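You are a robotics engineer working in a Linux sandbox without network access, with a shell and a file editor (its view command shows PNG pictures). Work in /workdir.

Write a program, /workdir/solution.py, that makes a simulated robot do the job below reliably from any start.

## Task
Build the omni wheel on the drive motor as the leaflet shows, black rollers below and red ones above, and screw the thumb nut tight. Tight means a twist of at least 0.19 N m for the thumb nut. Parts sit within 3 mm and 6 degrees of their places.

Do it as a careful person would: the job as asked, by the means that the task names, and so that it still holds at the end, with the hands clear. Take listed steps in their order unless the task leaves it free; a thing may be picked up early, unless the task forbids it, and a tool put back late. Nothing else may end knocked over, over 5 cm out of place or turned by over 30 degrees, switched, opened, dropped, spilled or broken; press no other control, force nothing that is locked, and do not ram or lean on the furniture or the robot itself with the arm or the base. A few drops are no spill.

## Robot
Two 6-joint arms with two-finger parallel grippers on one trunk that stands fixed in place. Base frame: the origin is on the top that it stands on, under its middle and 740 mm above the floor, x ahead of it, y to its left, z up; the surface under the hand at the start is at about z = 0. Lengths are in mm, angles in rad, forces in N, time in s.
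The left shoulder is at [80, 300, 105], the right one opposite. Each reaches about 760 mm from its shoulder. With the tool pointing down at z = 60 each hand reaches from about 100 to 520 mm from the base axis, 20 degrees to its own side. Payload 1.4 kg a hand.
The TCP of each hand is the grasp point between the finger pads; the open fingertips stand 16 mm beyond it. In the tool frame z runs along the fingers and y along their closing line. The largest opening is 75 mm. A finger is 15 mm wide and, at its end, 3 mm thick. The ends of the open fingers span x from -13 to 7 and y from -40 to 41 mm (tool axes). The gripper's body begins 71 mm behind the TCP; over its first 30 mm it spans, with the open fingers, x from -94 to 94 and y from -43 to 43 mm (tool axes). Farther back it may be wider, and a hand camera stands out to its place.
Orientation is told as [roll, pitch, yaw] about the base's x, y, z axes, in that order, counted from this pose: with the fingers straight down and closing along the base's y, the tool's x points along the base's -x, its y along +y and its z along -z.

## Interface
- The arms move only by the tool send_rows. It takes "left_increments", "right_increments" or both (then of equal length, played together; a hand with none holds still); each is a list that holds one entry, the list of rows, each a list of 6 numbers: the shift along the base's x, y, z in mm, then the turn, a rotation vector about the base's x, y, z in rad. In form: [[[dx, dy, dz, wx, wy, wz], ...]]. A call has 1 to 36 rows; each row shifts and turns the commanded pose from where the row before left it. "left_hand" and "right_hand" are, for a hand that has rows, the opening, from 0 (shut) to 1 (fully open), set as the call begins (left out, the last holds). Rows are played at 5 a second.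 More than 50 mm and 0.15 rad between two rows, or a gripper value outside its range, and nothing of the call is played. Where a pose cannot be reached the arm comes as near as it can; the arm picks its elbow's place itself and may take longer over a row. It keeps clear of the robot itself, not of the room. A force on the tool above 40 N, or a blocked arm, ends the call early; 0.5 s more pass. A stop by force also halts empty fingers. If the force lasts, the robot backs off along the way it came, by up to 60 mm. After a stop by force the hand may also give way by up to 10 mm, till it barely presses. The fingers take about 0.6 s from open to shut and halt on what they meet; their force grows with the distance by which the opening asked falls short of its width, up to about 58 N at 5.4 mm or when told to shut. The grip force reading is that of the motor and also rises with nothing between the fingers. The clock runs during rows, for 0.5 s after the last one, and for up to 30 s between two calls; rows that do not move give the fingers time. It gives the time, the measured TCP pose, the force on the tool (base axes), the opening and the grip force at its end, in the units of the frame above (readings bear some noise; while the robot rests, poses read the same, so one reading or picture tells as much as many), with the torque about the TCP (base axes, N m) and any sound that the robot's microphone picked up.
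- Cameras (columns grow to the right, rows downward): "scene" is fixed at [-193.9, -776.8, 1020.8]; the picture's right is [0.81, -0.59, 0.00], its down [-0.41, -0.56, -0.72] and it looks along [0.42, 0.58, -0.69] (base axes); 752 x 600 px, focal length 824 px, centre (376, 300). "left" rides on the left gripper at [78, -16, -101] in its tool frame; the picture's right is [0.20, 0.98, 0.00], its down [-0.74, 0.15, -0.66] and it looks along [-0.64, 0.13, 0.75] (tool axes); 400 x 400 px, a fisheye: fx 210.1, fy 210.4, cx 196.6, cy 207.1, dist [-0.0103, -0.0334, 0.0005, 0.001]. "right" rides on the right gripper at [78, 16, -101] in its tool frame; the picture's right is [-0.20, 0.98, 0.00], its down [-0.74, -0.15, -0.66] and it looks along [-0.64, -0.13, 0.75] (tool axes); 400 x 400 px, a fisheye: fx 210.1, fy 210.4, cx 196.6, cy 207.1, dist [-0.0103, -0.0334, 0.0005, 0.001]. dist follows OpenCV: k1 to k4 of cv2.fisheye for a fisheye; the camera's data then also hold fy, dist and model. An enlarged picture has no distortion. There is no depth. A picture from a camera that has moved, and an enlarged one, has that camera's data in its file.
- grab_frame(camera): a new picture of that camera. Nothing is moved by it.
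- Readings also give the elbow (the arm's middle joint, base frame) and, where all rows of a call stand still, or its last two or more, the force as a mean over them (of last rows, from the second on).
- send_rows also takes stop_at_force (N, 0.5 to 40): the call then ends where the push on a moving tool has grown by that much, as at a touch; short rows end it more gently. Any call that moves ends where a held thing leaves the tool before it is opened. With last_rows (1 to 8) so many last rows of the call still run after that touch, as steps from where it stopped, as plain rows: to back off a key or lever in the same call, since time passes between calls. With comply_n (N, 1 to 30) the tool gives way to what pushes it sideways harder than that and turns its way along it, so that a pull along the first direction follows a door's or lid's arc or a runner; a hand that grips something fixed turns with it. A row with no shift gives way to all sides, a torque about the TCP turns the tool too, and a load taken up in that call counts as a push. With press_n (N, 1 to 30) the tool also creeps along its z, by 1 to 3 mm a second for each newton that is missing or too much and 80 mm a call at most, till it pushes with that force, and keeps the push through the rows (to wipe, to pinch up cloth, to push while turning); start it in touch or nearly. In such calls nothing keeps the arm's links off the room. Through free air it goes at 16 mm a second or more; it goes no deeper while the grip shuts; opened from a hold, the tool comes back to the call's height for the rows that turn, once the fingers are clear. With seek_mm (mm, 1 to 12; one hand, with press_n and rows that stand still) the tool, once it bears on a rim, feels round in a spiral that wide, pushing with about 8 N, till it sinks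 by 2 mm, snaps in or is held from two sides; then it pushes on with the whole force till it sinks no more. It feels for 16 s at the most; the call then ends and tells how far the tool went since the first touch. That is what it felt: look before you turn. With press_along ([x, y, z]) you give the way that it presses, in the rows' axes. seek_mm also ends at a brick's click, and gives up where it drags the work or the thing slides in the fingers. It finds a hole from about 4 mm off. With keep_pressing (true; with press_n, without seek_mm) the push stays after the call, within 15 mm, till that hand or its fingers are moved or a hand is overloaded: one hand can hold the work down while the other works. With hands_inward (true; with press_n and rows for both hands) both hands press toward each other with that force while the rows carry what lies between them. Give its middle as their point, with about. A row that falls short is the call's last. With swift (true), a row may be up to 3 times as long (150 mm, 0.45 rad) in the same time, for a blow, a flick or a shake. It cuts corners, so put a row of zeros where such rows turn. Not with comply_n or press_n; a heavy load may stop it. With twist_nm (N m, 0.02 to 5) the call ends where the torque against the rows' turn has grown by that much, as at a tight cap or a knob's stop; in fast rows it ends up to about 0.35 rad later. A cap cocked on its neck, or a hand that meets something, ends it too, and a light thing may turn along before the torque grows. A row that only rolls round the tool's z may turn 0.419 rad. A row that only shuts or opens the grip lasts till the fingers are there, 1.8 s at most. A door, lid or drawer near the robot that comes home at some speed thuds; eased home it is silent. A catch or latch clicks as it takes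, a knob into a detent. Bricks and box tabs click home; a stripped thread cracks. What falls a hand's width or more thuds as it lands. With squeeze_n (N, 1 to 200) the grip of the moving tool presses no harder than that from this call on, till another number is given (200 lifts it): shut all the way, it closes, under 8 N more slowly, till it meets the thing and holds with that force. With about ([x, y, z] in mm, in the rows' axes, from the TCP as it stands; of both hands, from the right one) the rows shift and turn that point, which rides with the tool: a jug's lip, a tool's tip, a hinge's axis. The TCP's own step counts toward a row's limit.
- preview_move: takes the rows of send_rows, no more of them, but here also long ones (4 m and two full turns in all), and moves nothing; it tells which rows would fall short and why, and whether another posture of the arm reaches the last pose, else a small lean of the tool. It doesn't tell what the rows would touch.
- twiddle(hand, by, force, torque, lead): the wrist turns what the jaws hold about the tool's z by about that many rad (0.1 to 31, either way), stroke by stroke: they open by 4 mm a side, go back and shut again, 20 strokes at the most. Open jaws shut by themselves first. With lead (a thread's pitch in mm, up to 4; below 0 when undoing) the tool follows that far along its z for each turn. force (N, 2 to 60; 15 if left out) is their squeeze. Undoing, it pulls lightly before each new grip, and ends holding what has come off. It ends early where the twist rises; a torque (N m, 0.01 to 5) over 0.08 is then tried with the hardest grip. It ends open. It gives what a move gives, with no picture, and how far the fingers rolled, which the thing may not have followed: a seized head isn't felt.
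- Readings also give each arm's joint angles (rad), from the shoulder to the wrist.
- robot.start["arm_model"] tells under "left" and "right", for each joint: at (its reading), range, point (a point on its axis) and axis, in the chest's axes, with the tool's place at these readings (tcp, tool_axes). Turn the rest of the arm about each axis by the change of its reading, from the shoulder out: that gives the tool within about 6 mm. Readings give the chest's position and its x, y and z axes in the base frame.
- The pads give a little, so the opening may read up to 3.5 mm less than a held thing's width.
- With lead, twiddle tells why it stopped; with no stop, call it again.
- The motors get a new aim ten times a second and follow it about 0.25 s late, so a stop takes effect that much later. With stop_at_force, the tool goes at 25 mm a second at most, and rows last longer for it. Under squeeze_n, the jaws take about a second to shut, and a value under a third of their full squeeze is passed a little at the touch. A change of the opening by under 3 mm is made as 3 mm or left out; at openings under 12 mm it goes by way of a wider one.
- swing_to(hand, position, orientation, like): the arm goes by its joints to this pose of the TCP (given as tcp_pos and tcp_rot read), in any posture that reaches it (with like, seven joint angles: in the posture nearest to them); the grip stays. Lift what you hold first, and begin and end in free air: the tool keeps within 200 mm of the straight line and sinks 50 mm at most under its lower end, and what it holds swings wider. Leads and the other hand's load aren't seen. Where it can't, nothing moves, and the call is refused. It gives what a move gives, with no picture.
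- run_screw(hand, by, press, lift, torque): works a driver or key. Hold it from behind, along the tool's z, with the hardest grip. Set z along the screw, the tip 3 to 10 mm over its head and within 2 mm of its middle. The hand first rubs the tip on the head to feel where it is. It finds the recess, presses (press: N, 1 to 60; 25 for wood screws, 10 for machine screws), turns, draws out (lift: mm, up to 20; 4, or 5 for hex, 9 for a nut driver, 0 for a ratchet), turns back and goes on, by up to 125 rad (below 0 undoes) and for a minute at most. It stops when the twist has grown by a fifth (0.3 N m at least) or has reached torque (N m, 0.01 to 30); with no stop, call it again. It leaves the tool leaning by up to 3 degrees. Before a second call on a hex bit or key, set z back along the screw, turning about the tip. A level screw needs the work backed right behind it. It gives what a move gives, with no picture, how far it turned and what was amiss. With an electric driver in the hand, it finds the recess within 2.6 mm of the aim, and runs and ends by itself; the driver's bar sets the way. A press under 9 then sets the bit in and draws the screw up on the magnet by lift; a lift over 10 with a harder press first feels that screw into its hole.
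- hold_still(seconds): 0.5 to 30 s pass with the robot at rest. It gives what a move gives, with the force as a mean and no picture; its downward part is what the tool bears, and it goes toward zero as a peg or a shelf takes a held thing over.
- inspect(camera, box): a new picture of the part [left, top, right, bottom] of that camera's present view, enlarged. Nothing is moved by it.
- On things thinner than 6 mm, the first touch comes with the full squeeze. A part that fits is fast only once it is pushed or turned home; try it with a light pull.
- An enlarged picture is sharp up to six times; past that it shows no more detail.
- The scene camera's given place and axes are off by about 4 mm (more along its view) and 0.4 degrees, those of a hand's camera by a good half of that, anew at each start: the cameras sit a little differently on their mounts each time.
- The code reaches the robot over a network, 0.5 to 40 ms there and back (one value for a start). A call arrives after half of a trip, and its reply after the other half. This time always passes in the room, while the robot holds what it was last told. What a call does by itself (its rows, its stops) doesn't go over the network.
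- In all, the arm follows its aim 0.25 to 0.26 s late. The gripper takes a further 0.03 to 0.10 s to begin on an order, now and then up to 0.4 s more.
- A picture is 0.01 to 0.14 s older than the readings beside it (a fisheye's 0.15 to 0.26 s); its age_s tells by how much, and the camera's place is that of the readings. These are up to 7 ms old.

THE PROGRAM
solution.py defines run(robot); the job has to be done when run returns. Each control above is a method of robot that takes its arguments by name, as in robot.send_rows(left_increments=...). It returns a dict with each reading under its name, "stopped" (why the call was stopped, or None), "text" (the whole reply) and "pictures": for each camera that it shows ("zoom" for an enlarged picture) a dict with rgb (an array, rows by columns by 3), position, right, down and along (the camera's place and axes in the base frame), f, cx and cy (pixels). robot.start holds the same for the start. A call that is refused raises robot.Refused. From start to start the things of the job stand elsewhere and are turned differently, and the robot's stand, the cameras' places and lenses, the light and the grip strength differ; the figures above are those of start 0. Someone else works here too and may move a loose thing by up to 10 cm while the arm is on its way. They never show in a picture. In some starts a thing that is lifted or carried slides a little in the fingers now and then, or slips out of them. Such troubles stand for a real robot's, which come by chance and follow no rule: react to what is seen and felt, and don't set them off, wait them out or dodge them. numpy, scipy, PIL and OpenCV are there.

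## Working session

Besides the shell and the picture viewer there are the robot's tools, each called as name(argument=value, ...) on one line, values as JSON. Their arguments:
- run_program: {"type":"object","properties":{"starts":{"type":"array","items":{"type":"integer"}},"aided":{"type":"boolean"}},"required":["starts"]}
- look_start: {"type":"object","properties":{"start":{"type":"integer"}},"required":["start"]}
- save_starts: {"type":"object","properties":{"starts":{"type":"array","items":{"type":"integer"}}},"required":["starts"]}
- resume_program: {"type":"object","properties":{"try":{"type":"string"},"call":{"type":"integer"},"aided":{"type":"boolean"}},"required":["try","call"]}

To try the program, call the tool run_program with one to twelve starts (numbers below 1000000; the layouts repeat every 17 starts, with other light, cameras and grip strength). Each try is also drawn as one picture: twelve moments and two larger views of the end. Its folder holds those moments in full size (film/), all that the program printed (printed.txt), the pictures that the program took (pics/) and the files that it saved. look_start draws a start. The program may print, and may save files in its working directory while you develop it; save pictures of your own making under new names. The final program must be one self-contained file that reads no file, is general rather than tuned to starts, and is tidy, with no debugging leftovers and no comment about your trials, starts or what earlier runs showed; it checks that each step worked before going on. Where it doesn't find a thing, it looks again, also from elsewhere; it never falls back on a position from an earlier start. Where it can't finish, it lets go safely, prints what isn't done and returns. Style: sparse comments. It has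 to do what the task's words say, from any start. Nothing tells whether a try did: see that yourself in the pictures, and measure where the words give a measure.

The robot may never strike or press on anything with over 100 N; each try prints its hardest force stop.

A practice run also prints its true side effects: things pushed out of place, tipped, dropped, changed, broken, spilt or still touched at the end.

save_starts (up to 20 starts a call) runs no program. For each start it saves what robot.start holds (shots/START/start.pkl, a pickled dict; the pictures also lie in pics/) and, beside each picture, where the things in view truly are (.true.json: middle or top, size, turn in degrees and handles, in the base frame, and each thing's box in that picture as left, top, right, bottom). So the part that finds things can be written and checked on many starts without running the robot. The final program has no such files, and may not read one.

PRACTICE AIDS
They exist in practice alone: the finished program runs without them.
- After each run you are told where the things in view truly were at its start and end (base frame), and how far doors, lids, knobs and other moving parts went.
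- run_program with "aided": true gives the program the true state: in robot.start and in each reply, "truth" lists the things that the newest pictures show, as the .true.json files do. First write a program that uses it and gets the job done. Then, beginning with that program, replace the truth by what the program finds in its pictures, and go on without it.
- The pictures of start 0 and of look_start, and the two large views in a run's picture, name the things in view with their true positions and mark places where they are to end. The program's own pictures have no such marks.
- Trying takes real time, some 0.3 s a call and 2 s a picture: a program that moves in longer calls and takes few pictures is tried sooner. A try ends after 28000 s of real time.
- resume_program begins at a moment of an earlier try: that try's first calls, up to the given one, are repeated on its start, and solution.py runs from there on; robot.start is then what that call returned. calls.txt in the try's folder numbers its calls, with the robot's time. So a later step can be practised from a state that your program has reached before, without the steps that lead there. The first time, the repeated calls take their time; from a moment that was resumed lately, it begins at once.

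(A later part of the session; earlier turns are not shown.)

```bash
cd /workdir; cat dev/src/g_survey.py dev/src/z_main.py
```

```text
# ---------------------------------------------------------------- finding the things

STEPS = {"white": 1, "black": 4, "blue": 1, "red": 4, "yellow": 1, "nut": 1}
LOOKOUTS = [(side, heading) for headings in ((35, -5), (80, 120, -40)) for side in (0, 1) for heading in headings]
SURE = 0.58
DOUBTFUL = {"motor": 0.45, "rack": 0.45, "white": 0.35, "blue": 0.3, "yellow": 0.3}

Find = collections.namedtuple("Find", "merit T racked seen view", defaults=[None] * 2)


def outline(name, T):
    return apply(T, SHAPES[name].skin(15))


def hidden(view, p, parts):
    return any(shape.blocks(apply(inv(T), view.eye), apply(inv(T), [p]))[0] for shape, T in parts)


def racked_rollers(view, stand, wanted):
    """The rollers on a rack by kind: those in its seats, and as many as are wanted of those that lie askew."""
    finds, parts = {name: [] for name in ROLLERS}, []
    for x, y in RACK_SEATS:
        X = stand @ pose([x, y, 22])
        merit, name = max((fit([view], [(SHAPES[n], np.eye(4))], X, (X, spread(2, 3)), (), (6, 3)).merit, n)
                          for n in ROLLERS)
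        log('seat', x, y, name, merit)
        if merit > 0.45:
            finds[name].append(Find(SURE + merit, X, True))
            parts.append((SHAPES[name], X))
    for name in ROLLERS:
        for rough in hunt(view, name, stand[:3, 3], 150, 8, 8) if len(finds[name]) < wanted[name] else []:
            if all(norm(rough[:2, 3] - T[:2, 3]) > 15 for _, T in parts):
                starts = [L @ pose(R=rot([0, a, 0])) for L in lookalikes(name, rough) for a in (0, 0.35, -0.35)]
                found = lock_on(view, name, starts, parts)
                T = alike(name, found.T, rough)
                log('askew', name, found.score, found.count, apply(inv(stand), T[:3, 3]), yaw_of(inv(stand) @ T) / DEG, tilt_of(T) / DEG)
                if found.merit > 0.72 and all(norm((T - P)[:3, 3]) > 20 for _, P in parts):
                    finds[name].append(Find(found.merit, T, True))
                    parts.append((SHAPES[name], T))
    return finds


class Bench:
    """What lies where on the table, and what is on the motor's shaft (in the motor's frame)."""

    def __init__(self, robot):
        self.scene = Camera(robot, "scene")
        self.arms = [Arm(robot, side) for side in ("left", "right")]
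        self.things = [Thing("mast", np.eye(4))]
        self.wheel = [Thing("motor", np.eye(4))]
        self.motor, self.motor_lost, self.loose = None, True, None

    def named(self, name):
        return [t for t in self.things if t.name == name]

    def fitted(self, name):
        return [t for t in self.wheel if t.name == name]

    def due(self):
        return next((name for name, count in STEPS.items() if len(self.fitted(name)) < count), None)

    def lying(self, name):
        """How many of a kind should still lie on the table."""
        elsewhere = [*self.wheel, *(arm.load for arm in self.arms), self.loose and self.loose.part]
        return STEPS[name] - sum(thing.name == name for thing in elsewhere if thing)

    def wheel_parts(self, M, without=None):
        return [(t.shape, M @ t.T) for t in self.wheel if t is not without]

    def outfits(self):
        """What may be on the shaft: the fitted parts, with a loose one at its seat, where it was left, or gone."""
        fitted, loose = [t.part for t in self.wheel[1:]], self.loose
        return [fitted + [(loose.part.shape, T)] for T in ((loose.part.T, loose.left_at) if loose else ())] + [fitted]

    def parts(self):
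        return [t.part for t in self.things] + (self.wheel_parts(self.motor) if self.motor is not None else [])

    def group(self, thing):
        """The rack with its rollers if the thing is one of them, or else the thing alone."""
        return self.named("rack") + [t for t in self.things if t.racked] if thing.racked else [thing]

    def room(self, watched):
        """The room at some of the things, or at the wheel."""
        wheel, columns = self.wheel_parts(self.motor), [arm.column() for arm in self.arms]
        others = [t.part for t in self.things if t not in watched] + columns
        return Room(wheel, others) if watched is self.wheel else Room([t.part for t in watched], others + wheel)

    def travel(self, q, gap=None):
        arm, other = sorted(self.arms, key=lambda a: a is not self.arm)
        if np.abs(q - arm.q).max() > 0.03 or gap is not None:
            arm.reset_aim()
            arm.follow(route(arm, q, self.parts() + other.body()), 22 if arm.load else 32, gap)

    def park(self):
        self.travel(self.arm.aloft(-25, 320))

    def use(self, arm):
        if arm is not self.arm:
            self.park()
            self.arm = arm

    def begin(self):
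        """Draws both hands up and in, and finds the leaflet, the one tall thing that is in their way."""
        for arm in self.arms:
            if not arm.calibrate():
                arm.calibrate()
            arm.glide(shifted(arm.T, 80 * UP), 30, 75)
            arm.follow([arm.aloft(35, 260)])
        found = [find_leaflet(camera.whole()) for camera in (self.scene, *(arm.camera for arm in self.arms))]
        for heading in (0, 60):
            for arm in self.arms if max(f.merit for f in found) < 0.65 else []:
                arm.follow([arm.aloft(35, 320), arm.aloft(heading, 320)])
                found += [find_leaflet(arm.camera.whole()), find_leaflet(self.scene.whole())]
        log('leaflet', [(round(f.merit, 2), f.T[:2, 3].round(), round(yaw_of(f.T) / DEG)) for f in found])
        best = max(found, key=lambda f: f.merit + 0.1 * (f is found[0]))
        if best.merit < 0.5:
            raise Setback("the leaflet is not to be seen")
        self.things.append(Thing("leaflet", best.T))

    def search(self, camera, view, name, count, taken=()):
        """The best finds of a kind in a view, each checked in an enlarged picture."""
        outfits = self.outfits() if name == "motor" else [[]]
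        leaflet = [t.part for t in self.named("leaflet")]
        screens = leaflet + [t.part for t in self.named("mast")]
        screens += self.wheel_parts(self.motor) if self.motor is not None and name != "motor" else []
        screens += [p for arm in self.arms for p in (arm.with_load() if arm.camera is camera else arm.body())]
        roughs = [T for T in hunt(view, name, count=count + 12)
                  if all(norm(T[:2, 3] - p[:2]) > r for p, r in taken) and not hidden(view, T[:3, 3], leaflet)]
        roughs.sort(key=lambda T: hidden(view, T[:3, 3] + 10 * UP, screens) and name != "motor")
        finds = []
        for rough in roughs[:count + 2]:
            zoom = camera.zoom(np.r_[outline(name, rough), apply(rough, ring(65, 110, 8 * bool(outfits[0])))], 22)
            starts = [shifted(S, k * (S[:3, 3] - view.eye)) for k in ((0,) if view.fixed else (0, -0.07, 0.07))
                      for L in lookalikes(name, rough, outfits[0]) for S in scattered(L, name in ("motor", "rack"), 14)]
            found = max((lock_on(zoom, name, starts, screens, riders) for riders in outfits), key=lambda f: f.merit)
            T = alike(name, found.T, rough) if name in ROLLERS else found.T
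            place = [*T[:2, 3], (T if name in PLATES else rough)[2, 3]]
            place = place if view.fixed else grounded(view, T[:3, 3], rough[2, 3])
            T = pose(place, T[:3, :3]) if name in PLATES else upright(place, yaw_of(T))
            merit = found.score * min(found.count / (100 if name in (*ROLLERS, "nut") else 280), 1)
            log('search', camera.name, name, 'rough', rough[:2, 3], 'merit', merit, found.count, 'at', found.T[:3, 3], '->', T[:3, 3], yaw_of(T) / DEG, tilt_of(found.T) / DEG)
            if merit > DOUBTFUL.get(name, SURE) and all(norm(T[:2, 3] - f.T[:2, 3]) > 25 or f.merit < merit for f in finds):
                finds = [f for f in finds if norm(T[:2, 3] - f.T[:2, 3]) > 25] + [Find(merit, T, False, found.T, zoom)]
            if sum(f.merit > SURE for f in finds) == count:
                break
        return sorted(finds, key=lambda f: -f.merit)[:count]

    def look_over(self, camera, doubts):
        """Notes the things that a camera shows better than they have been seen so far."""
        def note(name, finds, doubt):
            if doubt < doubts[name]:
                doubts[name] = doubt
                self.things = [t for t in self.things if t.name != name] + [Thing(name, f.T, f.racked) for f in finds]

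        view, rollers, taken = camera.whole(), {name: [] for name in ROLLERS}, []
        for found in self.search(camera, view, "rack", 1) if view.fixed or max(doubts[n] for n in ROLLERS) > 0 else []:
            stand = found.T if doubts["rack"] else alike("rack", self.named("rack")[0].T, found.T)
            found.view.T = stand @ inv(found.seen) @ found.view.T
            rollers = racked_rollers(found.view, stand, {n: self.lying(n) * (doubts[n] > 0) for n in ROLLERS})
            taken = [(apply(found.seen @ inv(stand), f.T[:3, 3]), 30) for finds in rollers.values() for f in finds]
            note("rack", [found], 0 if taken else max(1 - found.merit, 0.01))
        if doubts["motor"] > 0:
            for found in self.search(camera, view, "motor", 1, [(t.place, 110) for t in self.named("rack")]):
                if SURE - found.merit < doubts["motor"]:
                    doubts["motor"], self.motor = SURE - found.merit, found.T
        for name in STEPS:
            finds = rollers.get(name, [])
            if doubts[name] > 0 and len(finds) < self.lying(name):
                finds += self.search(camera, view, name, self.lying(name) - len(finds), taken * (name in ROLLERS))
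            if finds:
                note(name, finds, self.lying(name) - len(finds) + SURE - min(f.merit for f in finds))

    def survey(self):
        """Finds the parts anew, and the motor if it is lost, by the scene camera and then from the lookouts."""
        for self.arm in sorted(self.arms, key=lambda a: a is not self.arm):
            self.park()
        self.things = self.named("mast") + self.named("leaflet")
        doubts = {name: 9.0 * bool(self.lying(name)) for name in STEPS} | {"motor": 9.0 * self.motor_lost, "rack": 0.3}
        self.look_over(self.scene, doubts)
        for k, (side, heading) in enumerate(LOOKOUTS):
            log('doubts', {n: round(float(d), 2) for n, d in doubts.items()})
            wanted = ["motor", *STEPS] if k < 4 else [self.due() or "nut"]
            if doubts["motor"] < 1 and max(doubts[name] for name in wanted) <= 0:
                break
            self.use(self.arms[side])
            try:
                self.travel(self.arm.aloft(heading, 260), None if self.arm.load else 75)
            except Setback:
                continue
            self.look_over(self.arm.camera, doubts)
        if self.motor is None:
            raise Setback("the motor is not to be seen")
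        self.motor_lost = False


# ---------------------------------------------------------------- the job

def build(work, refused):
    """Does one step after another; after a setback it backs off, looks again and goes on."""
    trouble = None
    for _ in range(60):
        try:
            if trouble:
                work.back_off()
            if not work.named("leaflet"):
                work.begin()
            if work.motor is None or trouble and not isinstance(trouble, Moved):
                work.survey()
            if not work.due():
                return work.tighten()
            work.add(work.due())
            trouble, work.failures = None, 0
            for arm in work.arms:
                arm.failed_at.clear()
        except (Setback, refused) as error:
            print("Setback:", str(error)[:120])
            trouble = error
            work.failures += 1
            work.arm.failed_at += [] if isinstance(error, Moved) else [work.arm.T]
            if work.failures > 9:
                return


def run(robot):
    work = Work(robot)
    build(work, robot.Refused)
    for work.arm in sorted(work.arms, key=lambda arm: arm is not work.arm):
        for step in ([work.set_down] if work.arm.load else []) + [work.back_off, work.park]:
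            try:
                step()
            except (Setback, robot.Refused) as error:
                print("Setback:", str(error)[:120])
    missing = [f"{count - len(work.fitted(name))} {name}" for name, count in STEPS.items() if len(work.fitted(name)) < count]
    if work.tight:
        print("The wheel is built and the nut is tight.")
    else:
        print("Not done: the nut is not tight; parts not fitted:", ", ".join(missing) or "none")
```

```bash
cd /workdir; cat dev/src/h_work.py
```

```text
# ---------------------------------------------------------------- handling the parts

ANCHOR = pose([0, 0, 110])
OPENING = dict.fromkeys(PLATES, (54, 44)) | dict.fromkeys(ROLLERS, (41, 36)) | {"nut": (54, 47), "ends": (49, 49)}
WIDTH = dict.fromkeys(PLATES, 34) | dict.fromkeys(ROLLERS, 26) | {"nut": 35, "ends": 39}
SQUEEZE = {"black": 22, "red": 22, "nut": 22}
TIGHT = 0.42  # N m at the wrist, of which up to 0.19 is the arm's own friction
ON_SHAFT = spread([0.3, 0.3, 3], 0.5)

Plan = collections.namedtuple("Plan", "cost arm thing seat way tool turn", defaults=[None] * 6)
Loose = collections.namedtuple("Loose", "arm part left_at tool")  # let go on the wheel, but not yet seen to sit


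class Work(Bench):
    """Takes parts and fits them, watching through the hand's camera.

    self.seen is the motor's pose as that camera sees it, so it shares the errors of the hand's readings.
    self.meant is the pose in the hand at which the held part was meant to be gripped.
    """

    def __init__(self, robot):
        super().__init__(robot)
        self.seen, self.meant = np.eye(4), np.eye(4)
        self.failures = 0
        self.tight = False
        self.rng = np.random.default_rng(0)

    def top_plate(self):
        return [t for t in self.wheel if t.name in PLATES or t.name == "motor"][-1]

    def free_seats(self, name):
        if name not in ROLLERS:
            return [pose(UP * (PLATES[name][0] if name in PLATES else NUT_SEAT))]
        plate = self.top_plate()
        places = [plate.T @ L for L in seats(plate.name)]
        return [L for L in places if all(norm(t.place - L[:3, 3]) > 20 for t in self.fitted(name))]

    def hold_at_seat(self, arm, name, seat, tool, room, bound=np.inf):
        if name == "nut":
            return best_sweep(arm, self.motor, tool, room, OPENING[name][1])[:2]
        rise = 10 if name in ROLLERS else 132 - seat[2, 3]
        return best_hold(arm, self.motor @ seat, tool, grips(name)[1], room, OPENING[name][1], (0, rise), bound)

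    def options(self, name):
        """Arms and holds, the cheapest first; after a failure their order is shaken up."""
        shake = functools.partial(self.rng.uniform, 0, self.failures)
        arms = [((arm is not self.arm) + shake() / 2, arm) for arm in self.arms]
        return sorted(((c + more + shake(), arm, tool) for c, tool in grips(name)[0] for more, arm in arms),
                      key=lambda option: option[0])

    def choose(self, name, seat, way):
        """The best arm, part and hold for bringing a part to a seat, or with no seat just for taking it."""
        sources = [(t, self.room(self.group(t))) for t in self.named(name)]
        room, best = self.room(self.wheel), Plan(np.inf)
        cramped = 7 if name in ROLLERS and seat is not None else np.inf
        for cost, arm, tool in self.options(way):
            if seat is not None and cost < best.cost:
                more, turn = self.hold_at_seat(arm, name, seat, tool, room, best.cost - cost)
                cost += np.inf if turn is None else more
            for thing, around in sources if cost < best.cost else []:
                more, turn = best_hold(arm, thing.T, tool, grips(way)[1], around, OPENING[way][0], (0, 20),
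                                       min(best.cost - cost, cramped))
                if turn is not None:
                    best = Plan(cost + more, arm, thing, seat, way, tool, turn)
        return best

    def next_plan(self, name, places):
        """The hardest seat comes first, while there is a choice of parts; failing that, any hold on a part."""
        plans = [plan for plan in (self.choose(name, seat, name) for seat in places) if plan.arm]
        if plans:
            return max(plans, key=lambda p: p.cost)
        return min((self.choose(name, None, way) for way in [name] + ["ends"] * (name in ROLLERS)), key=lambda p: p.cost)

    def see(self, name, T, known, views=None):
        """A close look at one part; where its model suits the picture poorly, other poses are tried too."""
        arm, views = self.arm, views or [self.arm.camera.zoom(outline(name, T), 8)]
        parts = [((CLOSE_UPS if arm.load else SHAPES)[name], np.eye(4))]
        blockers = arm.parts() + (self.wheel_parts(self.seen) if norm((T - self.seen)[:2, 3]) < 65 else [])
        found = fit(views, parts, T, (T, known), blockers)
        if found.score < 0.7:
            starts = slipped(T, arm.T) + slipped(arm.T @ self.meant, arm.T) if arm.load else scattered(T, 2, 5)
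            rough = lock_on(views[0], name, starts, blockers).T
            other = fit(views, parts, rough, (rough, known), blockers)
            found = other if other.merit > found.merit + 0.03 else found
        if found.merit < (0.33 if name == "white" else 0.4):
            raise Setback("the " + name + " is out of sight")
        return alike(name, found.T, T)

    def spot(self, name, T, outfits):
        view, blockers = self.arm.camera.whole(), self.arm.with_load()
        found = max((find_near(view, name, T, blockers, riders) for riders in outfits), key=lambda f: f.merit)
        log('spot', name, found.score, found.count, o6(offset(found.T, T)))
        if found.merit < (0.6 if name in (*ROLLERS, "nut") else 0.5):
            raise Setback("the " + name + " is not where it was")
        return found.T

    def check_place(self, name, now, before):
        """Calls for a new plan if a thing is far from where the present one has it."""
        if norm(now[:2, 3] - before[:2, 3]) > 25 + 10 * self.failures or abs(yaw_of(now @ inv(before))) > 15 * DEG:
            raise Moved("the " + name + " lies elsewhere")

    def grasp(self, name, X, tool, hover, width):
        """Brings the open hand over a part and then down to its hold, looking after each move, and shuts it."""
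        arm = self.arm
        for tries in range(8):
            error = offset(shifted(X @ tool, (0 if tries else hover) * UP), arm.T)
            log('pick', tries, o6(error))
            if tries and max(norm(error[:2]) / 1.5, abs(error[2]) / 2, norm(error[3:]) / (3 * DEG)) < max(tries / 4, 1):
                break
            if norm(error[:3]) > 7 or norm(error[3:]) > 3 * DEG:
                arm.glide(nudged(arm.T, error))
            else:
                arm.trim(arm.T[:3, 3], error[:3])
            X = self.see(name, X, spread(4, 2))
        if norm(offset(X @ tool, arm.T)[:3]) > 5:
            raise Setback("the hand does not get to the " + name)
        arm.grip(0, 7, squeeze_n=SQUEEZE.get(name, 200))
        log('gap', arm.gap, arm.reply[arm.side + '_grasp_force'])
        if abs(arm.gap - width) > 5:
            raise Setback("the " + name + " is not gripped")
        arm.load, self.meant = Thing(name, inv(arm.T) @ X), inv(tool)

    def take(self, plan):
        arm, thing, name = self.arm, plan.thing, plan.thing.name
        self.travel(arm.eased(shifted(thing.T @ plan.turn @ plan.tool, 55 * UP)), OPENING[plan.way][0])
        (base, *riders), before = self.group(thing), thing.T
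        Y = self.spot(base.name, base.T, [[(t.shape, inv(base.T) @ t.T) for t in riders]])
        change = alike(base.name, Y, base.T) @ inv(base.T)
        X = change @ before
        for t in (base, *riders):
            t.T = upright(X[:3, 3] * [1, 1, 0], yaw_of(change)) @ pose(before[:3, 3] * [-1, -1, 0]) @ t.T
        self.check_place(name, X, before)
        if arm.own_room(arm.chain.solve(np.array([X @ plan.turn @ plan.tool])))[0] < -self.failures:
            raise Moved("the " + name + " lies too near the arm for this hold")
        self.grasp(name, self.see(name, X @ plan.turn, spread(8, 5)), plan.tool, 20, WIDTH[plan.way])
        self.things.remove(thing)
        arm.glide(shifted(arm.T, 40 * UP))
        arm.load.T = inv(arm.T) @ self.see(name, arm.held(), spread(4, 5))
        log('held', o6(offset(inv(arm.load.T), plan.tool)), arm.gap)

    def set_down(self):
        """Lays the held part on a bare spot of the table, as near to its middle as may be."""
        arm, name, view = self.arm, self.arm.load.name, self.scene.whole()
        size, opening = norm(arm.load.shape.points[:, :2]).max() + 20, round(arm.gap) + 11
        parts = cKDTree(np.concatenate([apply(T, shape.skin(8)) for shape, T in self.parts()]))
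        spots = np.array(list(itertools.product(range(120, 481, 30), range(-300, 301, 30), [14 * (name in ROLLERS)])))
        bare = view.shows(spots[:, None] + np.r_[ring(size, 0, 12), ring(size / 2, 0, 6)], "green").mean(1)
        costs = norm(spots - [250, 0, 0]) + 1000 * (1 - bare) + self.rng.uniform(0, 60, len(spots))
        turns_, room = [(0.0, turned(2, a * DEG)) for a in range(0, 360, 15)], self.room([])
        for spot in spots[np.argsort(costs)]:
            if parts.query(spot)[0] > size:
                lying = pose(spot, turn_between(arm.held()[:3, 2], UP) @ arm.held()[:3, :3])
                turn = best_hold(arm, lying, inv(arm.load.T), turns_, room, opening, (0, 20), 8)[1]
                if turn is not None:
                    break
        else:
            raise Setback("there is no room to lay the " + name + " down")
        T = lying @ turn @ inv(arm.load.T)
        self.travel(arm.eased(shifted(T, 45 * UP)))
        arm.glide(shifted(T, -5 * UP), 6)
        arm.grip(opening, 4)
        arm.load = None
        self.things.append(Thing(name, lying @ turn))
        arm.glide(shifted(arm.T, 55 * UP), 10)

    def find_wheel(self):
        self.motor_lost, before = True, self.motor
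        self.seen = self.spot("motor", before, self.outfits())
        self.motor_lost, self.motor = False, upright((self.seen @ ANCHOR)[:3, 3] * [1, 1, 0], yaw_of(self.seen))
        self.check_place("motor", self.motor, before)

    def refit_wheel(self, views, known, without=None):
        A, parts = self.seen @ ANCHOR, self.wheel_parts(inv(ANCHOR), without)
        blockers = self.arm.with_load() + ([(without.shape, self.seen @ without.T)] if without else [])
        found = fit(views, parts, A, (A, known), blockers)
        for _ in range(2 * (found.score < 0.6)):
            starts = [shifted(found.T, d) for d in 5 * np.r_[np.eye(3), -np.eye(3)]]
            found = max([found] + [fit(views, parts, S, (S, known), blockers) for S in starts], key=lambda f: f.score)
        self.seen = found.T @ inv(ANCHOR)
        if found.score < 0.4:
            self.find_wheel()

    def sight(self, known=spread(3, 1.2)):
        """Sees the held part and the wheel together."""
        arm, load, X, top = self.arm, self.arm.load, self.arm.held(), self.top_plate()
        wide = apply(self.seen, ring(45, 60, 8) if top.name == "motor" else ring(60, top.place[2] + 6, 12))
        views = [arm.camera.zoom(outline(load.name, X), 8), arm.camera.zoom(np.r_[wide, [X[:3, 3]]], 6)]
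        now = self.see(load.name, X, spread(2, 3), views)
        load.T = inv(arm.T) @ now
        if norm(offset(now, X)[3:]) > 12 * DEG:
            raise Moved("the " + load.name + " has turned in the fingers")
        self.refit_wheel(views, known)
        if top.name != "motor":
            P = self.seen @ top.T
            P = fit(views, [(top.shape, np.eye(4))], P, (P, spread(1, [0.5, 0.5, 2])),
                    arm.with_load() + self.wheel_parts(self.seen, top), (6, 3)).T
            self.turn_plate(top, yaw_of(inv(self.seen) @ P))
            self.seen = P @ inv(top.T)

    def turn_plate(self, plate, yaw):
        """Notes a plate's play on the shaft; its rollers turn with it."""
        turn = turned(2, np.clip(wrap(yaw, np.pi / 2), -0.07, 0.07) - yaw_of(plate.T))
        for t in self.wheel:
            if t is plate or ROLLERS.get(t.name) == plate.name:
                t.T = turn @ t.T

    def line_up(self, base, seat, height, tolerance):
        """Brings the held part over a seat (in the frame of a fitted part) so that the shoulder would lower it there."""
        arm = self.arm
        for tries in range(10):
            X, goal = arm.held(), self.seen @ base.T @ seat
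            above = turn_between(self.seen[:3, 2], UP) @ (X[:3, 3] - goal[:3, 3])
            lowered = arm.chain.forward(arm.raised(arm.q, -above[2])) @ arm.load.T
            miss = -above - (lowered[:3, 3] - X[:3, 3])
            turn = rotvec(alike(arm.load.name, goal, lowered)[:3, :3] @ lowered[:3, :3].T)
            log('line', height, 'above', above[2], 'miss', miss[:2], 'turn', turn / DEG)
            coarse = abs(above[2] - height) > 9 or norm(miss[:2]) > 6 or norm(turn[:2]) > 3 * DEG
            if not coarse and max(norm(miss[:2]), abs(turn[2]) / (1.5 * DEG)) < tolerance * max(tries / 2.5, 1):
                return above[2]
            if coarse:
                q = arm.chain.solve(nudged(lowered, np.r_[miss, turn]) @ inv(arm.load.T))
                if arm.chain.slack(q) < -0.06:
                    raise Moved("the seat is out of reach with this hold")
                arm.follow([arm.raised(q, height)], 10)
            else:
                arm.trim(X[:3, 3], [*miss[:2], (height - above[2]) * (abs(height - above[2]) > 3)], turn[2])
            self.sight()
        raise Setback("the " + arm.load.name + " does not get over its seat")

    def bring(self, seat):
        """Carries the part over its seat, clear above the shaft, and finds the wheel there."""
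        arm = self.arm
        height = SHAFT_TOP + 38 - seat[2, 3] - arm.load.shape.points[:, 2].min() / 2
        self.travel(arm.raised(arm.chain.solve(self.motor @ seat @ inv(arm.load.T)), height))
        self.find_wheel()
        self.sight(spread(6, 3))

    def lies(self, base, seat):
        """Where the held part is, seen from its seat."""
        return inv(self.seen @ base.T @ seat) @ self.arm.held()

    def locate(self, part, known):
        """Sees the wheel, and where a part that is not held lies on it: at its place, or caught above it."""
        arm = self.arm
        views = [arm.camera.zoom(outline(part.name, self.seen @ part.T), 12),
                 arm.camera.zoom(apply(self.seen, np.r_[ring(62, 60, 12), ring(62, 130, 12)]), 6)]
        self.refit_wheel(views, spread(4, 1.5), part)
        X, blockers = self.seen @ part.T, arm.parts() + self.wheel_parts(self.seen, part)
        found = fit(views, [(part.shape, np.eye(4))], X, (X, known), blockers)
        if found.score < (0.45 if part.name in ("white", "nut") else 0.65):
            starts = [X @ upright(z * UP, a * DEG) for z in range(0, 140 - int(part.place[2]), 6) for a in (0, 22, 45, -22)]
            found = max(found, lock_on(views[1], part.name, starts, blockers), key=lambda f: f.merit)
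        lies = inv(self.seen) @ alike(part.name, found.T, X)
        log('LIES', part.name, o6(offset(lies, part.T)), found.score, 'z', lies[2, 3], 'yaw', yaw_of(self.seen) / DEG)
        if found.score < 0.4:
            raise Setback("the " + part.name + " is not to be seen on the wheel")
        return lies

    def leave(self, seat, M):
        """Notes that the held part is now loose on the wheel, which stands at pose M."""
        arm, load = self.arm, self.arm.load
        self.loose, arm.load = Loose(arm, Thing(load.name, seat), inv(M) @ arm.held(), inv(load.T)), None

    def let_go(self, seat):
        self.leave(seat, self.seen)
        self.arm.grip(OPENING[self.loose.part.name][1], 4)
        self.arm.glide(shifted(self.arm.T, 25 * UP), 8)
        return self.sits(self.loose)

    def look_again(self):
        """Goes back to the loose part; if it is not seen now, it will be sought on the table."""
        arm, part, left_at, tool = loose = self.loose
        self.use(arm)
        self.travel(arm.eased(shifted(self.motor @ left_at @ tool, 45 * UP)), OPENING[part.name][1])
        self.find_wheel()
        self.loose = None
        if self.sits(loose):
            return True
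        self.back_off()
        return False

    def sits(self, loose):
        """Tells whether a part that was let go sits in its place; one that does not is gripped again."""
        arm, part, left_at, tool = loose
        leeway = 2 if part.name == "nut" else 1
        for _ in range(2):
            lies = self.locate(part, spread(4, 5))
            self.loose, error = loose, offset(lies, part.T)
            if norm(error[:3]) < 2.5 * leeway and norm(error[3:]) < 5 * DEG * leeway:
                self.loose = None
                self.wheel.append(part)
                if part.name in PLATES:
                    self.turn_plate(part, yaw_of(lies))
                arm.glide(shifted(arm.T, 30 * UP))
                return True
        self.grasp(part.name, self.seen @ alike(part.name, lies, left_at), tool, 12, WIDTH[part.name])
        self.loose = None
        return False

    def fit_plate(self, seat, turn):
        """Lowers the plate on the square of the shaft; where it catches, it is rocked, let go, or lined up anew."""
        arm, level, base = self.arm, seat[2, 3], self.top_plate()
        at = lambda z: pose((z - base.place[2]) * UP) @ turn
        self.bring(pose(140 * UP) @ turn)
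        self.line_up(base, at(140), 13, 1.5)
        left = np.inf
        for tries in range(12):
            if tries % 4 == 0:
                arm.sink(self.line_up(base, at(123), 10, 0.9) + min(123 - level, 8), 0.005)
            self.sight()
            left, before = self.lies(base, at(level))[2, 3], left
            aside = offset(self.seen @ base.T @ at(level + left), arm.held())[[0, 1, 5]]
            log('plate left', left, o6(offset(self.lies(base, at(level)), np.eye(4))), 'read', arm.T[2, 3], arm.reply[arm.side + '_wrist_force'])
            if left < 1.5 or tries % 4 == 3 and norm(aside[:2]) < 2.2:
                if self.let_go(upright(level * UP, yaw_of(base.T))):
                    return
            elif left + level < 121.5 and 9 < left < before - 1.5:
                arm.follow(arm.line(shifted(arm.T, -left * UP)), 5, extra=0.003)
            elif tries % 4 < 3:
                arm.rock(np.clip(left, 2, 6), 3 * DEG, aside)
        raise Setback("the " + arm.load.name + " plate does not go home")

    def fit_roller(self, place, turn):
        """Lowers the roller into its notches; where a pin catches, it lifts and aims a little aside."""
        arm, base = self.arm, self.top_plate()
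        seat, caught = inv(base.T) @ place @ turn, []
        self.bring(place @ turn)
        self.line_up(base, seat, 42, 6)
        for _ in range(7):
            aim = min(np.arange(-3, 3.1, 0.25), key=lambda x: abs(x) + 3 * sum(max(1.2 - abs(x - c), 0) for c in caught))
            arm.sink(self.line_up(base, seat @ pose([aim, 0, 0]), 19.5, 0.6), 0.003)
            self.sight()
            lies = turn @ self.lies(base, seat)
            log('roller left', aim, o6(offset(lies @ inv(turn), np.eye(4))), 'read', arm.T[2, 3], arm.reply[arm.side + '_wrist_force'])
            if lies[2, 3] < 3 and self.let_go(base.T @ seat @ inv(turn)):
                return
            if lies[2, 3] > 9:
                caught.append((inv(turn) @ lies)[0, 3])
            arm.sink(lies[2, 3] - 20)
            self.sight()
        raise Setback("the " + arm.load.name + " roller does not go in")

    def screw_path(self, X, tool, start, end, lift=0.0, step=0.13, bend=np.zeros((1, 6))):
        """Postures that turn the nut clockwise from pose X and down its thread, from one angle to another."""
        poses = [nudged(X, np.polyval(bend, a)) @ upright(-PITCH * a / (2 * np.pi) * UP, -a) @ tool
                 for a in np.linspace(start, end, int(abs(end - start) / step) + 2)]
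        return [self.arm.raised(q, lift) for q in self.arm.chain.solve(np.array(poses))]

    def fit_nut(self, seat, turn):
        """Sets the nut on the shaft, aiming nearer or farther if it catches, and starts it on the thread."""
        arm, base, tip = self.arm, self.wheel[0], pose(141 * UP) @ turn
        self.bring(tip)
        away = -unit((inv(arm.load.T) @ arm.mount)[:3, 3] * [1, 1, 0])
        for aim, rocking in itertools.product((0, 2.5, -2.5, 0, 5, -5), (False, True)):
            if rocking:
                arm.rock(4, 0, np.zeros(3))
            else:
                arm.sink(self.line_up(base, tip @ pose(aim * away), 8, 0.6) + 5, 0.003)
            self.sight()
            log('nut left', self.lies(base, pose(THREAD_TOP * UP))[2, 3])
            if self.lies(base, pose(THREAD_TOP * UP))[2, 3] < 2:
                arm.follow(self.screw_path(arm.held(), inv(arm.load.T), 0, 45 * DEG, -1.5)[1:], 30, 0)
                if self.let_go(pose(THREAD_TOP * UP)):
                    return
                break
        raise Setback("the nut does not go on the shaft")

    def rehearse(self, nut, tool, angle):
        """Goes back through the stroke above the nut; gives how the readings' error changes along it."""
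        stops, sights = np.linspace(angle, 0, 3), []
        self.travel(self.screw_path(self.motor @ nut.T, tool, angle, angle, 50)[0], OPENING["nut"][0])
        self.find_wheel()
        for start, end in zip([angle, *stops], stops):
            self.arm.follow(self.screw_path(self.seen @ nut.T, tool, start, end, 24)[1:], 40)
            if start > end:
                self.find_wheel()
            nut.T = pose(self.locate(nut, ON_SHAFT)[2, 3] * UP)
            sights.append(self.seen @ pose(THREAD_TOP * UP))
        log('bend', *[o6(offset(S, sights[-1])) for S in sights[:2]])
        return np.polyfit(stops, [offset(S, sights[-1]) for S in sights], 2)

    def snug(self, path, a, end, step):
        """Turns the nut in short steps with the hardest grip, and opens: (the angle reached, whether it is tight)."""
        arm, twists, tight = self.arm, [0.0], False
        arm.grip(0, 6, squeeze_n=200)
        while a < end and not tight:
            a, before = a + (0.05 if twists[-1] > 0.3 else step), a
            p, q = path(before, a)
            arm.play([q + arm.lag * np.clip((q - p) / 0.001, -1, 1)] * 2)
            twists.append(arm.twist)
            log('twist', a, arm.twist, (arm.q - q) * 1e3)
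            tight = twists[-1] > TIGHT or min(twists[-4:]) > 0.8 * TIGHT
        arm.grip(OPENING["nut"][1], 4)
        return a, tight

    def tighten(self):
        """Screws the nut down stroke by stroke, with a light grip till it is nearly home."""
        (nut,), room, heights = self.fitted("nut"), self.room(self.wheel), []
        sweeps = [(best_sweep(arm, self.motor, tool, room, OPENING["nut"][1]), cost, arm, tool)
                  for cost, arm, tool in self.options("nut")]
        (_, turn, angle), _, arm, tool = min(sweeps, key=lambda s: s[0][0] + s[1])
        if turn is None:
            raise Setback("no hand can turn the nut")
        log('SWEEP', arm.side, angle / DEG, np.arccos(-tool[2, 2]) / DEG)
        self.use(arm)
        tool, per_turn = turn @ tool, round(2 * np.pi / angle)
        bend = self.rehearse(nut, tool, angle)
        arm.follow(self.screw_path(self.seen @ nut.T, tool, 0, 0, 4)[1:], 8)
        while not self.tight:
            heights.append(self.locate(nut, ON_SHAFT)[2, 3])
            nut.T = pose(np.median(heights[-3:]) * UP)
            idle = sum(z < heights[-1] + 1 for z in heights) / per_turn
            if idle > 4 or len(heights) > 12 * per_turn:
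                raise Setback("the nut does not go home")
            path = functools.partial(self.screw_path, self.seen @ nut.T, tool, bend=bend)
            log('stroke', heights[-1], idle, o6(offset(self.seen @ nut.T @ tool, arm.T)))
            arm.trim(arm.T[:3, 3], offset(self.seen @ nut.T @ tool, arm.T)[:3])
            if nut.place[2] > NUT_SEAT + 2.8 and idle < 2:
                arm.follow(path(0, angle, -1.5 * (nut.place[2] > THREAD_TOP - 1))[1:], 45, 0, wait=4, squeeze_n=15)
                arm.grip(OPENING["nut"][1], 4)
                reached, felt = angle, False
            else:
                reached, felt = self.snug(path, 0, angle - 0.05, 0.1)
            if felt:  # a finger that has caught on something feels the same, so try again at another angle
                other = reached - 0.7 if reached > 0.7 else min(reached + 0.5, angle - 0.35)
                arm.follow(path(reached, other, 4) + path(other, other)[1:], 45)
                reached, felt = self.snug(path, other, other + 0.35, 0.05)
            self.tight = felt and nut.place[2] < NUT_SEAT + 3.5
            if not self.tight:
                arm.follow(path(reached, 0, 4), 45)

    def has_lost_load(self):
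        arm = self.arm
        arm.grip(None, 2)
        return bool(arm.load) and arm.gap < WIDTH[arm.load.name] - 12

    def add(self, name):
        """Takes a part of this kind, unless a hand holds one, and fits it."""
        if self.loose and self.look_again():
            return
        places = self.free_seats(name)
        self.use(max(self.arms, key=lambda arm: (bool(arm.load), arm is self.arm)))
        if self.arm.load and self.failures > 2:
            self.set_down()
        if not self.arm.load:
            plan = self.next_plan(name, places)
            if not plan.arm:
                raise Setback("no " + name + " part is in sight and in reach")
            log('PLAN', plan.way, plan.cost, plan.arm.side, 'pitch', np.arccos(-plan.tool[2, 2]) / DEG, plan.tool[:3, 3], plan.seat is not None and plan.seat[:3, 3])
            self.use(plan.arm)
            self.take(plan)
            places.sort(key=lambda seat: seat is not plan.seat)
        arm, room = self.arm, self.room(self.wheel)
        held_by_ends = arm.gap > WIDTH[name] + 7
        for seat in [] if held_by_ends else places:
            turn = self.hold_at_seat(arm, name, seat, inv(arm.load.T), room)[1]
            if turn is not None:
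                break
        else:
            self.set_down()
            raise Moved("the " + name + " needs another hold")
        try:
            (self.fit_plate if name in PLATES else self.fit_roller if name in ROLLERS else self.fit_nut)(seat, turn)
        except Setback:
            if self.has_lost_load() and norm((arm.held() - self.motor @ seat)[:2, 3]) < 25:
                self.leave(pose(THREAD_TOP * UP) if name == "nut" else seat, self.motor)
            raise

    def back_off(self):
        """Notes whether the part is still held, and lifts the hand clear, with a held part off the shaft."""
        arm = self.arm
        if self.has_lost_load():
            arm.load = None
        if not arm.load:
            arm.grip(arm.gap + 10, 3)
        on_shaft = arm.load and norm((arm.held() - self.motor)[:2, 3]) < 30
        arm.glide(shifted(arm.T, max(45, SHAFT_TOP + 20 - arm.held()[2, 3] if on_shaft else 0) * UP), 10)
```

```bash
cd /workdir; grep -v '^  mv' runs/028_start139/log.txt | cut -c1-200 | grep -nE 'PLAN|INJECT|spot|seat |askew|doubts|Setback|search.*black' | head -90; echo; grep -E 'PLAN' runs/026_start139/log.txt | cut -c1-200
```

```text
12:seat -45 -75 black 0.81
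15:seat -45 -25 red 0.78
18:seat -45 25 black 0.79
21:seat -45 75 red 0.81
24:seat 45 -75 red 0.79
27:seat 45 -25 black 0.79
30:seat 45 25 red 0.79
33:seat 45 75 black 0.78
64:doubts {'white': -0.12, 'black': -0.78, 'blue': -0.28, 'red': -0.78, 'yellow': 9.0, 'nut': -0.32, 'motor': 9.0, 'rack': 0.0}
71:doubts {'white': -0.12, 'black': -0.78, 'blue': -0.28, 'red': -0.78, 'yellow': -0.31, 'nut': -0.32, 'motor': -0.11, 'rack': 0.0}
74:PLAN white 0.47 left pitch 25.00 [-5.2  0.  22.5] [ 0.  0. 80.]
75:INJECT {8, 4, 5} {10, 6}
78:spot white 0.73 651 [10.4 13.9  2.6  0.5  2.1  2.6]
96:spot motor 0.77 369 [-10.8  19.8  -4.9   0.7   3.7   0.5]
129:PLAN black 1.06 right pitch 10.00 [-3.7  0.   9.5] [46.  -0.2 88.5]
132:spot rack 0.88 586 [10.4 -1.4 -1.5 -0.1 -2.4  1.2]
144:spot motor 0.74 606 [ 5.4 -8.2  2.4  0.7 -2.  -1.7]
166:PLAN black 0.06 right pitch 10.00 [-3.7  0.   9.5] [ 0.2 46.  88.5]
169:spot rack 0.89 577 [-1.3 -2.4  1.4 -0.8 -2.5 -0. ]
181:spot motor 0.77 593 [ 3.7  9.   6.5  2.  -1.5  0.3]
207:PLAN black 0.08 right pitch 10.00 [-3.7  0.   9.5] [-46.   -0.   88.5]
210:spot rack 0.89 569 [ 4.  13.1  0.9  1.  -2.4 -0.3]
222:spot motor 0.75 557 [ 2.1 11.   9.8  3.5 -1.9  0. ]
252:PLAN black 3.11 right pitch 10.00 [-3.7  0.   9.5] [ -0.5 -46.   88.5]
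255:spot rack 0.85 605 [-2.7 -4.6  2.7  0.8 -2.2  0.3]
258:PLAN black 6.23 right pitch 30.00 [-1.7  0.   7.7] [ -0.5 -46.   88.5]
261:spot rack 0.82 569 [-1.7  4.2  1.2  1.3 -1.3 -0.1]
264:PLAN black 10.29 left pitch 35.00 [-12.4   0.    7. ] False
267:spot rack 0.81 577 [ 8.8 13.1 -7.8  2.2  3.4  0.9]
279:INJECT drop black [-1.7 -5.4  0. ]
286:seat -45 -75 black 0.23
289:seat -45 -25 red 0.79
292:seat -45 25 black 0.18
295:seat -45 75 red 0.81
298:seat 45 -75 red 0.81
301:seat 45 -25 black 0.18
304:seat 45 25 red 0.79
307:seat 45 75 black 0.78
323:doubts {'white': 0.0, 'black': -0.78, 'blue': -0.28, 'red': -0.79, 'yellow': 9.0, 'nut': -0.32, 'motor': 0.0, 'rack': 0.0}
327:doubts {'white': 0.0, 'black': -0.78, 'blue': -0.28, 'red': -0.79, 'yellow': -0.31, 'nut': -0.32, 'motor': 0.0, 'rack': 0.0}
336:seat -45 -75 black 0.22
339:seat -45 -25 red 0.79
342:seat -45 25 black 0.19
345:seat -45 75 red 0.81
348:seat 45 -75 red 0.81
351:seat 45 -25 black 0.18
354:seat 45 25 red 0.80
357:seat 45 75 black 0.79
376:doubts {'white': 0.0, 'black': -0.79, 'blue': -0.28, 'red': -0.79, 'yellow': 9.0, 'nut': -0.31, 'motor': 0.0, 'rack': 0.0}
380:doubts {'white': 0.0, 'black': -0.79, 'blue': -0.28, 'red': -0.79, 'yellow': -0.31, 'nut': -0.31, 'motor': 0.0, 'rack': 0.0}
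389:seat -45 -75 black 0.23
392:seat -45 -25 red 0.79
395:seat -45 25 black 0.17
398:seat -45 75 red 0.81
401:seat 45 -75 red 0.81
404:seat 45 -25 black 0.18
407:seat 45 25 red 0.80
410:seat 45 75 black 0.78
426:doubts {'white': 0.0, 'black': -0.78, 'blue': -0.28, 'red': -0.79, 'yellow': 9.0, 'nut': -0.32, 'motor': 0.0, 'rack': 0.0}
430:doubts {'white': 0.0, 'black': -0.78, 'blue': -0.28, 'red': -0.79, 'yellow': -0.31, 'nut': -0.32, 'motor': 0.0, 'rack': 0.0}
439:seat -45 -75 black 0.23
442:seat -45 -25 red 0.79
445:seat -45 25 black 0.19
448:seat -45 75 red 0.81
451:seat 45 -75 red 0.81
454:seat 45 -25 black 0.18
457:seat 45 25 red 0.80
460:seat 45 75 black 0.78
476:doubts {'white': 0.0, 'black': -0.78, 'blue': -0.28, 'red': -0.79, 'yellow': 9.0, 'nut': -0.32, 'motor': 0.0, 'rack': 0.0}
480:doubts {'white': 0.0, 'black': -0.78, 'blue': -0.28, 'red': -0.79, 'yellow': -0.31, 'nut': -0.32, 'motor': 0.0, 'rack': 0.0}
489:seat -45 -75 black 0.22
492:seat -45 -25 red 0.79
495:seat -45 25 black 0.18
498:seat -45 75 red 0.81
501:seat 45 -75 red 0.81
504:seat 45 -25 black 0.18
507:seat 45 25 red 0.80
510:seat 45 75 black 0.79
526:doubts {'white': 0.0, 'black': -0.79, 'blue': -0.28, 'red': -0.79, 'yellow': 9.0, 'nut': -0.31, 'motor': 0.0, 'rack': 0.0}
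530:doubts {'white': 0.0, 'black': -0.79, 'blue': -0.28, 'red': -0.79, 'yellow': -0.31, 'nut': -0.31, 'motor': 0.0, 'rack': 0.0}
539:seat -45 -75 black 0.23
542:seat -45 -25 red 0.79
545:seat -45 25 black 0.19
548:seat -45 75 red 0.81
551:seat 45 -75 red 0.81
554:seat 45 -25 black 0.18
557:seat 45 25 red 0.79
560:seat 45 75 black 0.79
576:doubts {'white': 0.0, 'black': -0.79, 'blue': -0.28, 'red': -0.79, 'yellow': 9.0, 'nut': -0.32, 'motor': 0.0, 'rack': 0.0}
580:doubts {'white': 0.0, 'black': -0.79, 'blue': -0.28, 'red': -0.79, 'yellow': -0.31, 'nut': -0.32, 'motor': 0.0, 'rack': 0.0}

PLAN white 0.43 left pitch 25.00 [-5.2  0.  22.5] [ 0.  0. 80.]
PLAN black 1.06 right pitch 10.00 [-3.7  0.   9.5] [46.  -0.4 88.5]
PLAN black 0.06 right pitch 10.00 [-3.7  0.   9.5] [ 0.5 46.  88.5]
PLAN black 0.08 right pitch 10.00 [-3.7  0.   9.5] [-46.    0.2  88.5]
PLAN black 3.04 right pitch 10.00 [-3.7  0.   9.5] [ -0.6 -46.   88.5]
PLAN black 7.87 right pitch 35.00 [-2.4  0.   7. ] [ -0.6 -46.   88.5]
PLAN black 4.63 left pitch 35.00 [-7.4  0.   7. ] False
PLAN black 2.66 right pitch 20.00 [-5.3  0.   8.7] [ -0.6 -46.   88.5]
PLAN blue 1.92 left pitch 30.00 [-4.1 -4.1 39.4] [ 0.  0. 92.]
PLAN red 1.12 right pitch 15.00 [-4.5  0.   9.1] [ 34.7  30.2 116.5]
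PLAN red 0.05 right pitch 10.00 [-3.7  0.   9.5] [-34.7 -30.2 116.5]
PLAN red 0.73 right pitch 25.00 [-6.   0.   8.2] [ 30.5 -34.4 116.5]
PLAN red 0.67 right pitch 5.00 [-2.9  0.   9.8] [-30.8  34.1 116.5]
PLAN yellow 0.91 right pitch 30.00 [-4.1 -4.1 18.4] [  0.   0. 120.]
PLAN nut 0.00 right pitch 10.00 [-3.7  0.  23.6] [  0.   0. 127.]
PLAN nut 0.74 right pitch 20.00 [-4.4  0.  23.7] [  0.   0. 127.]
```

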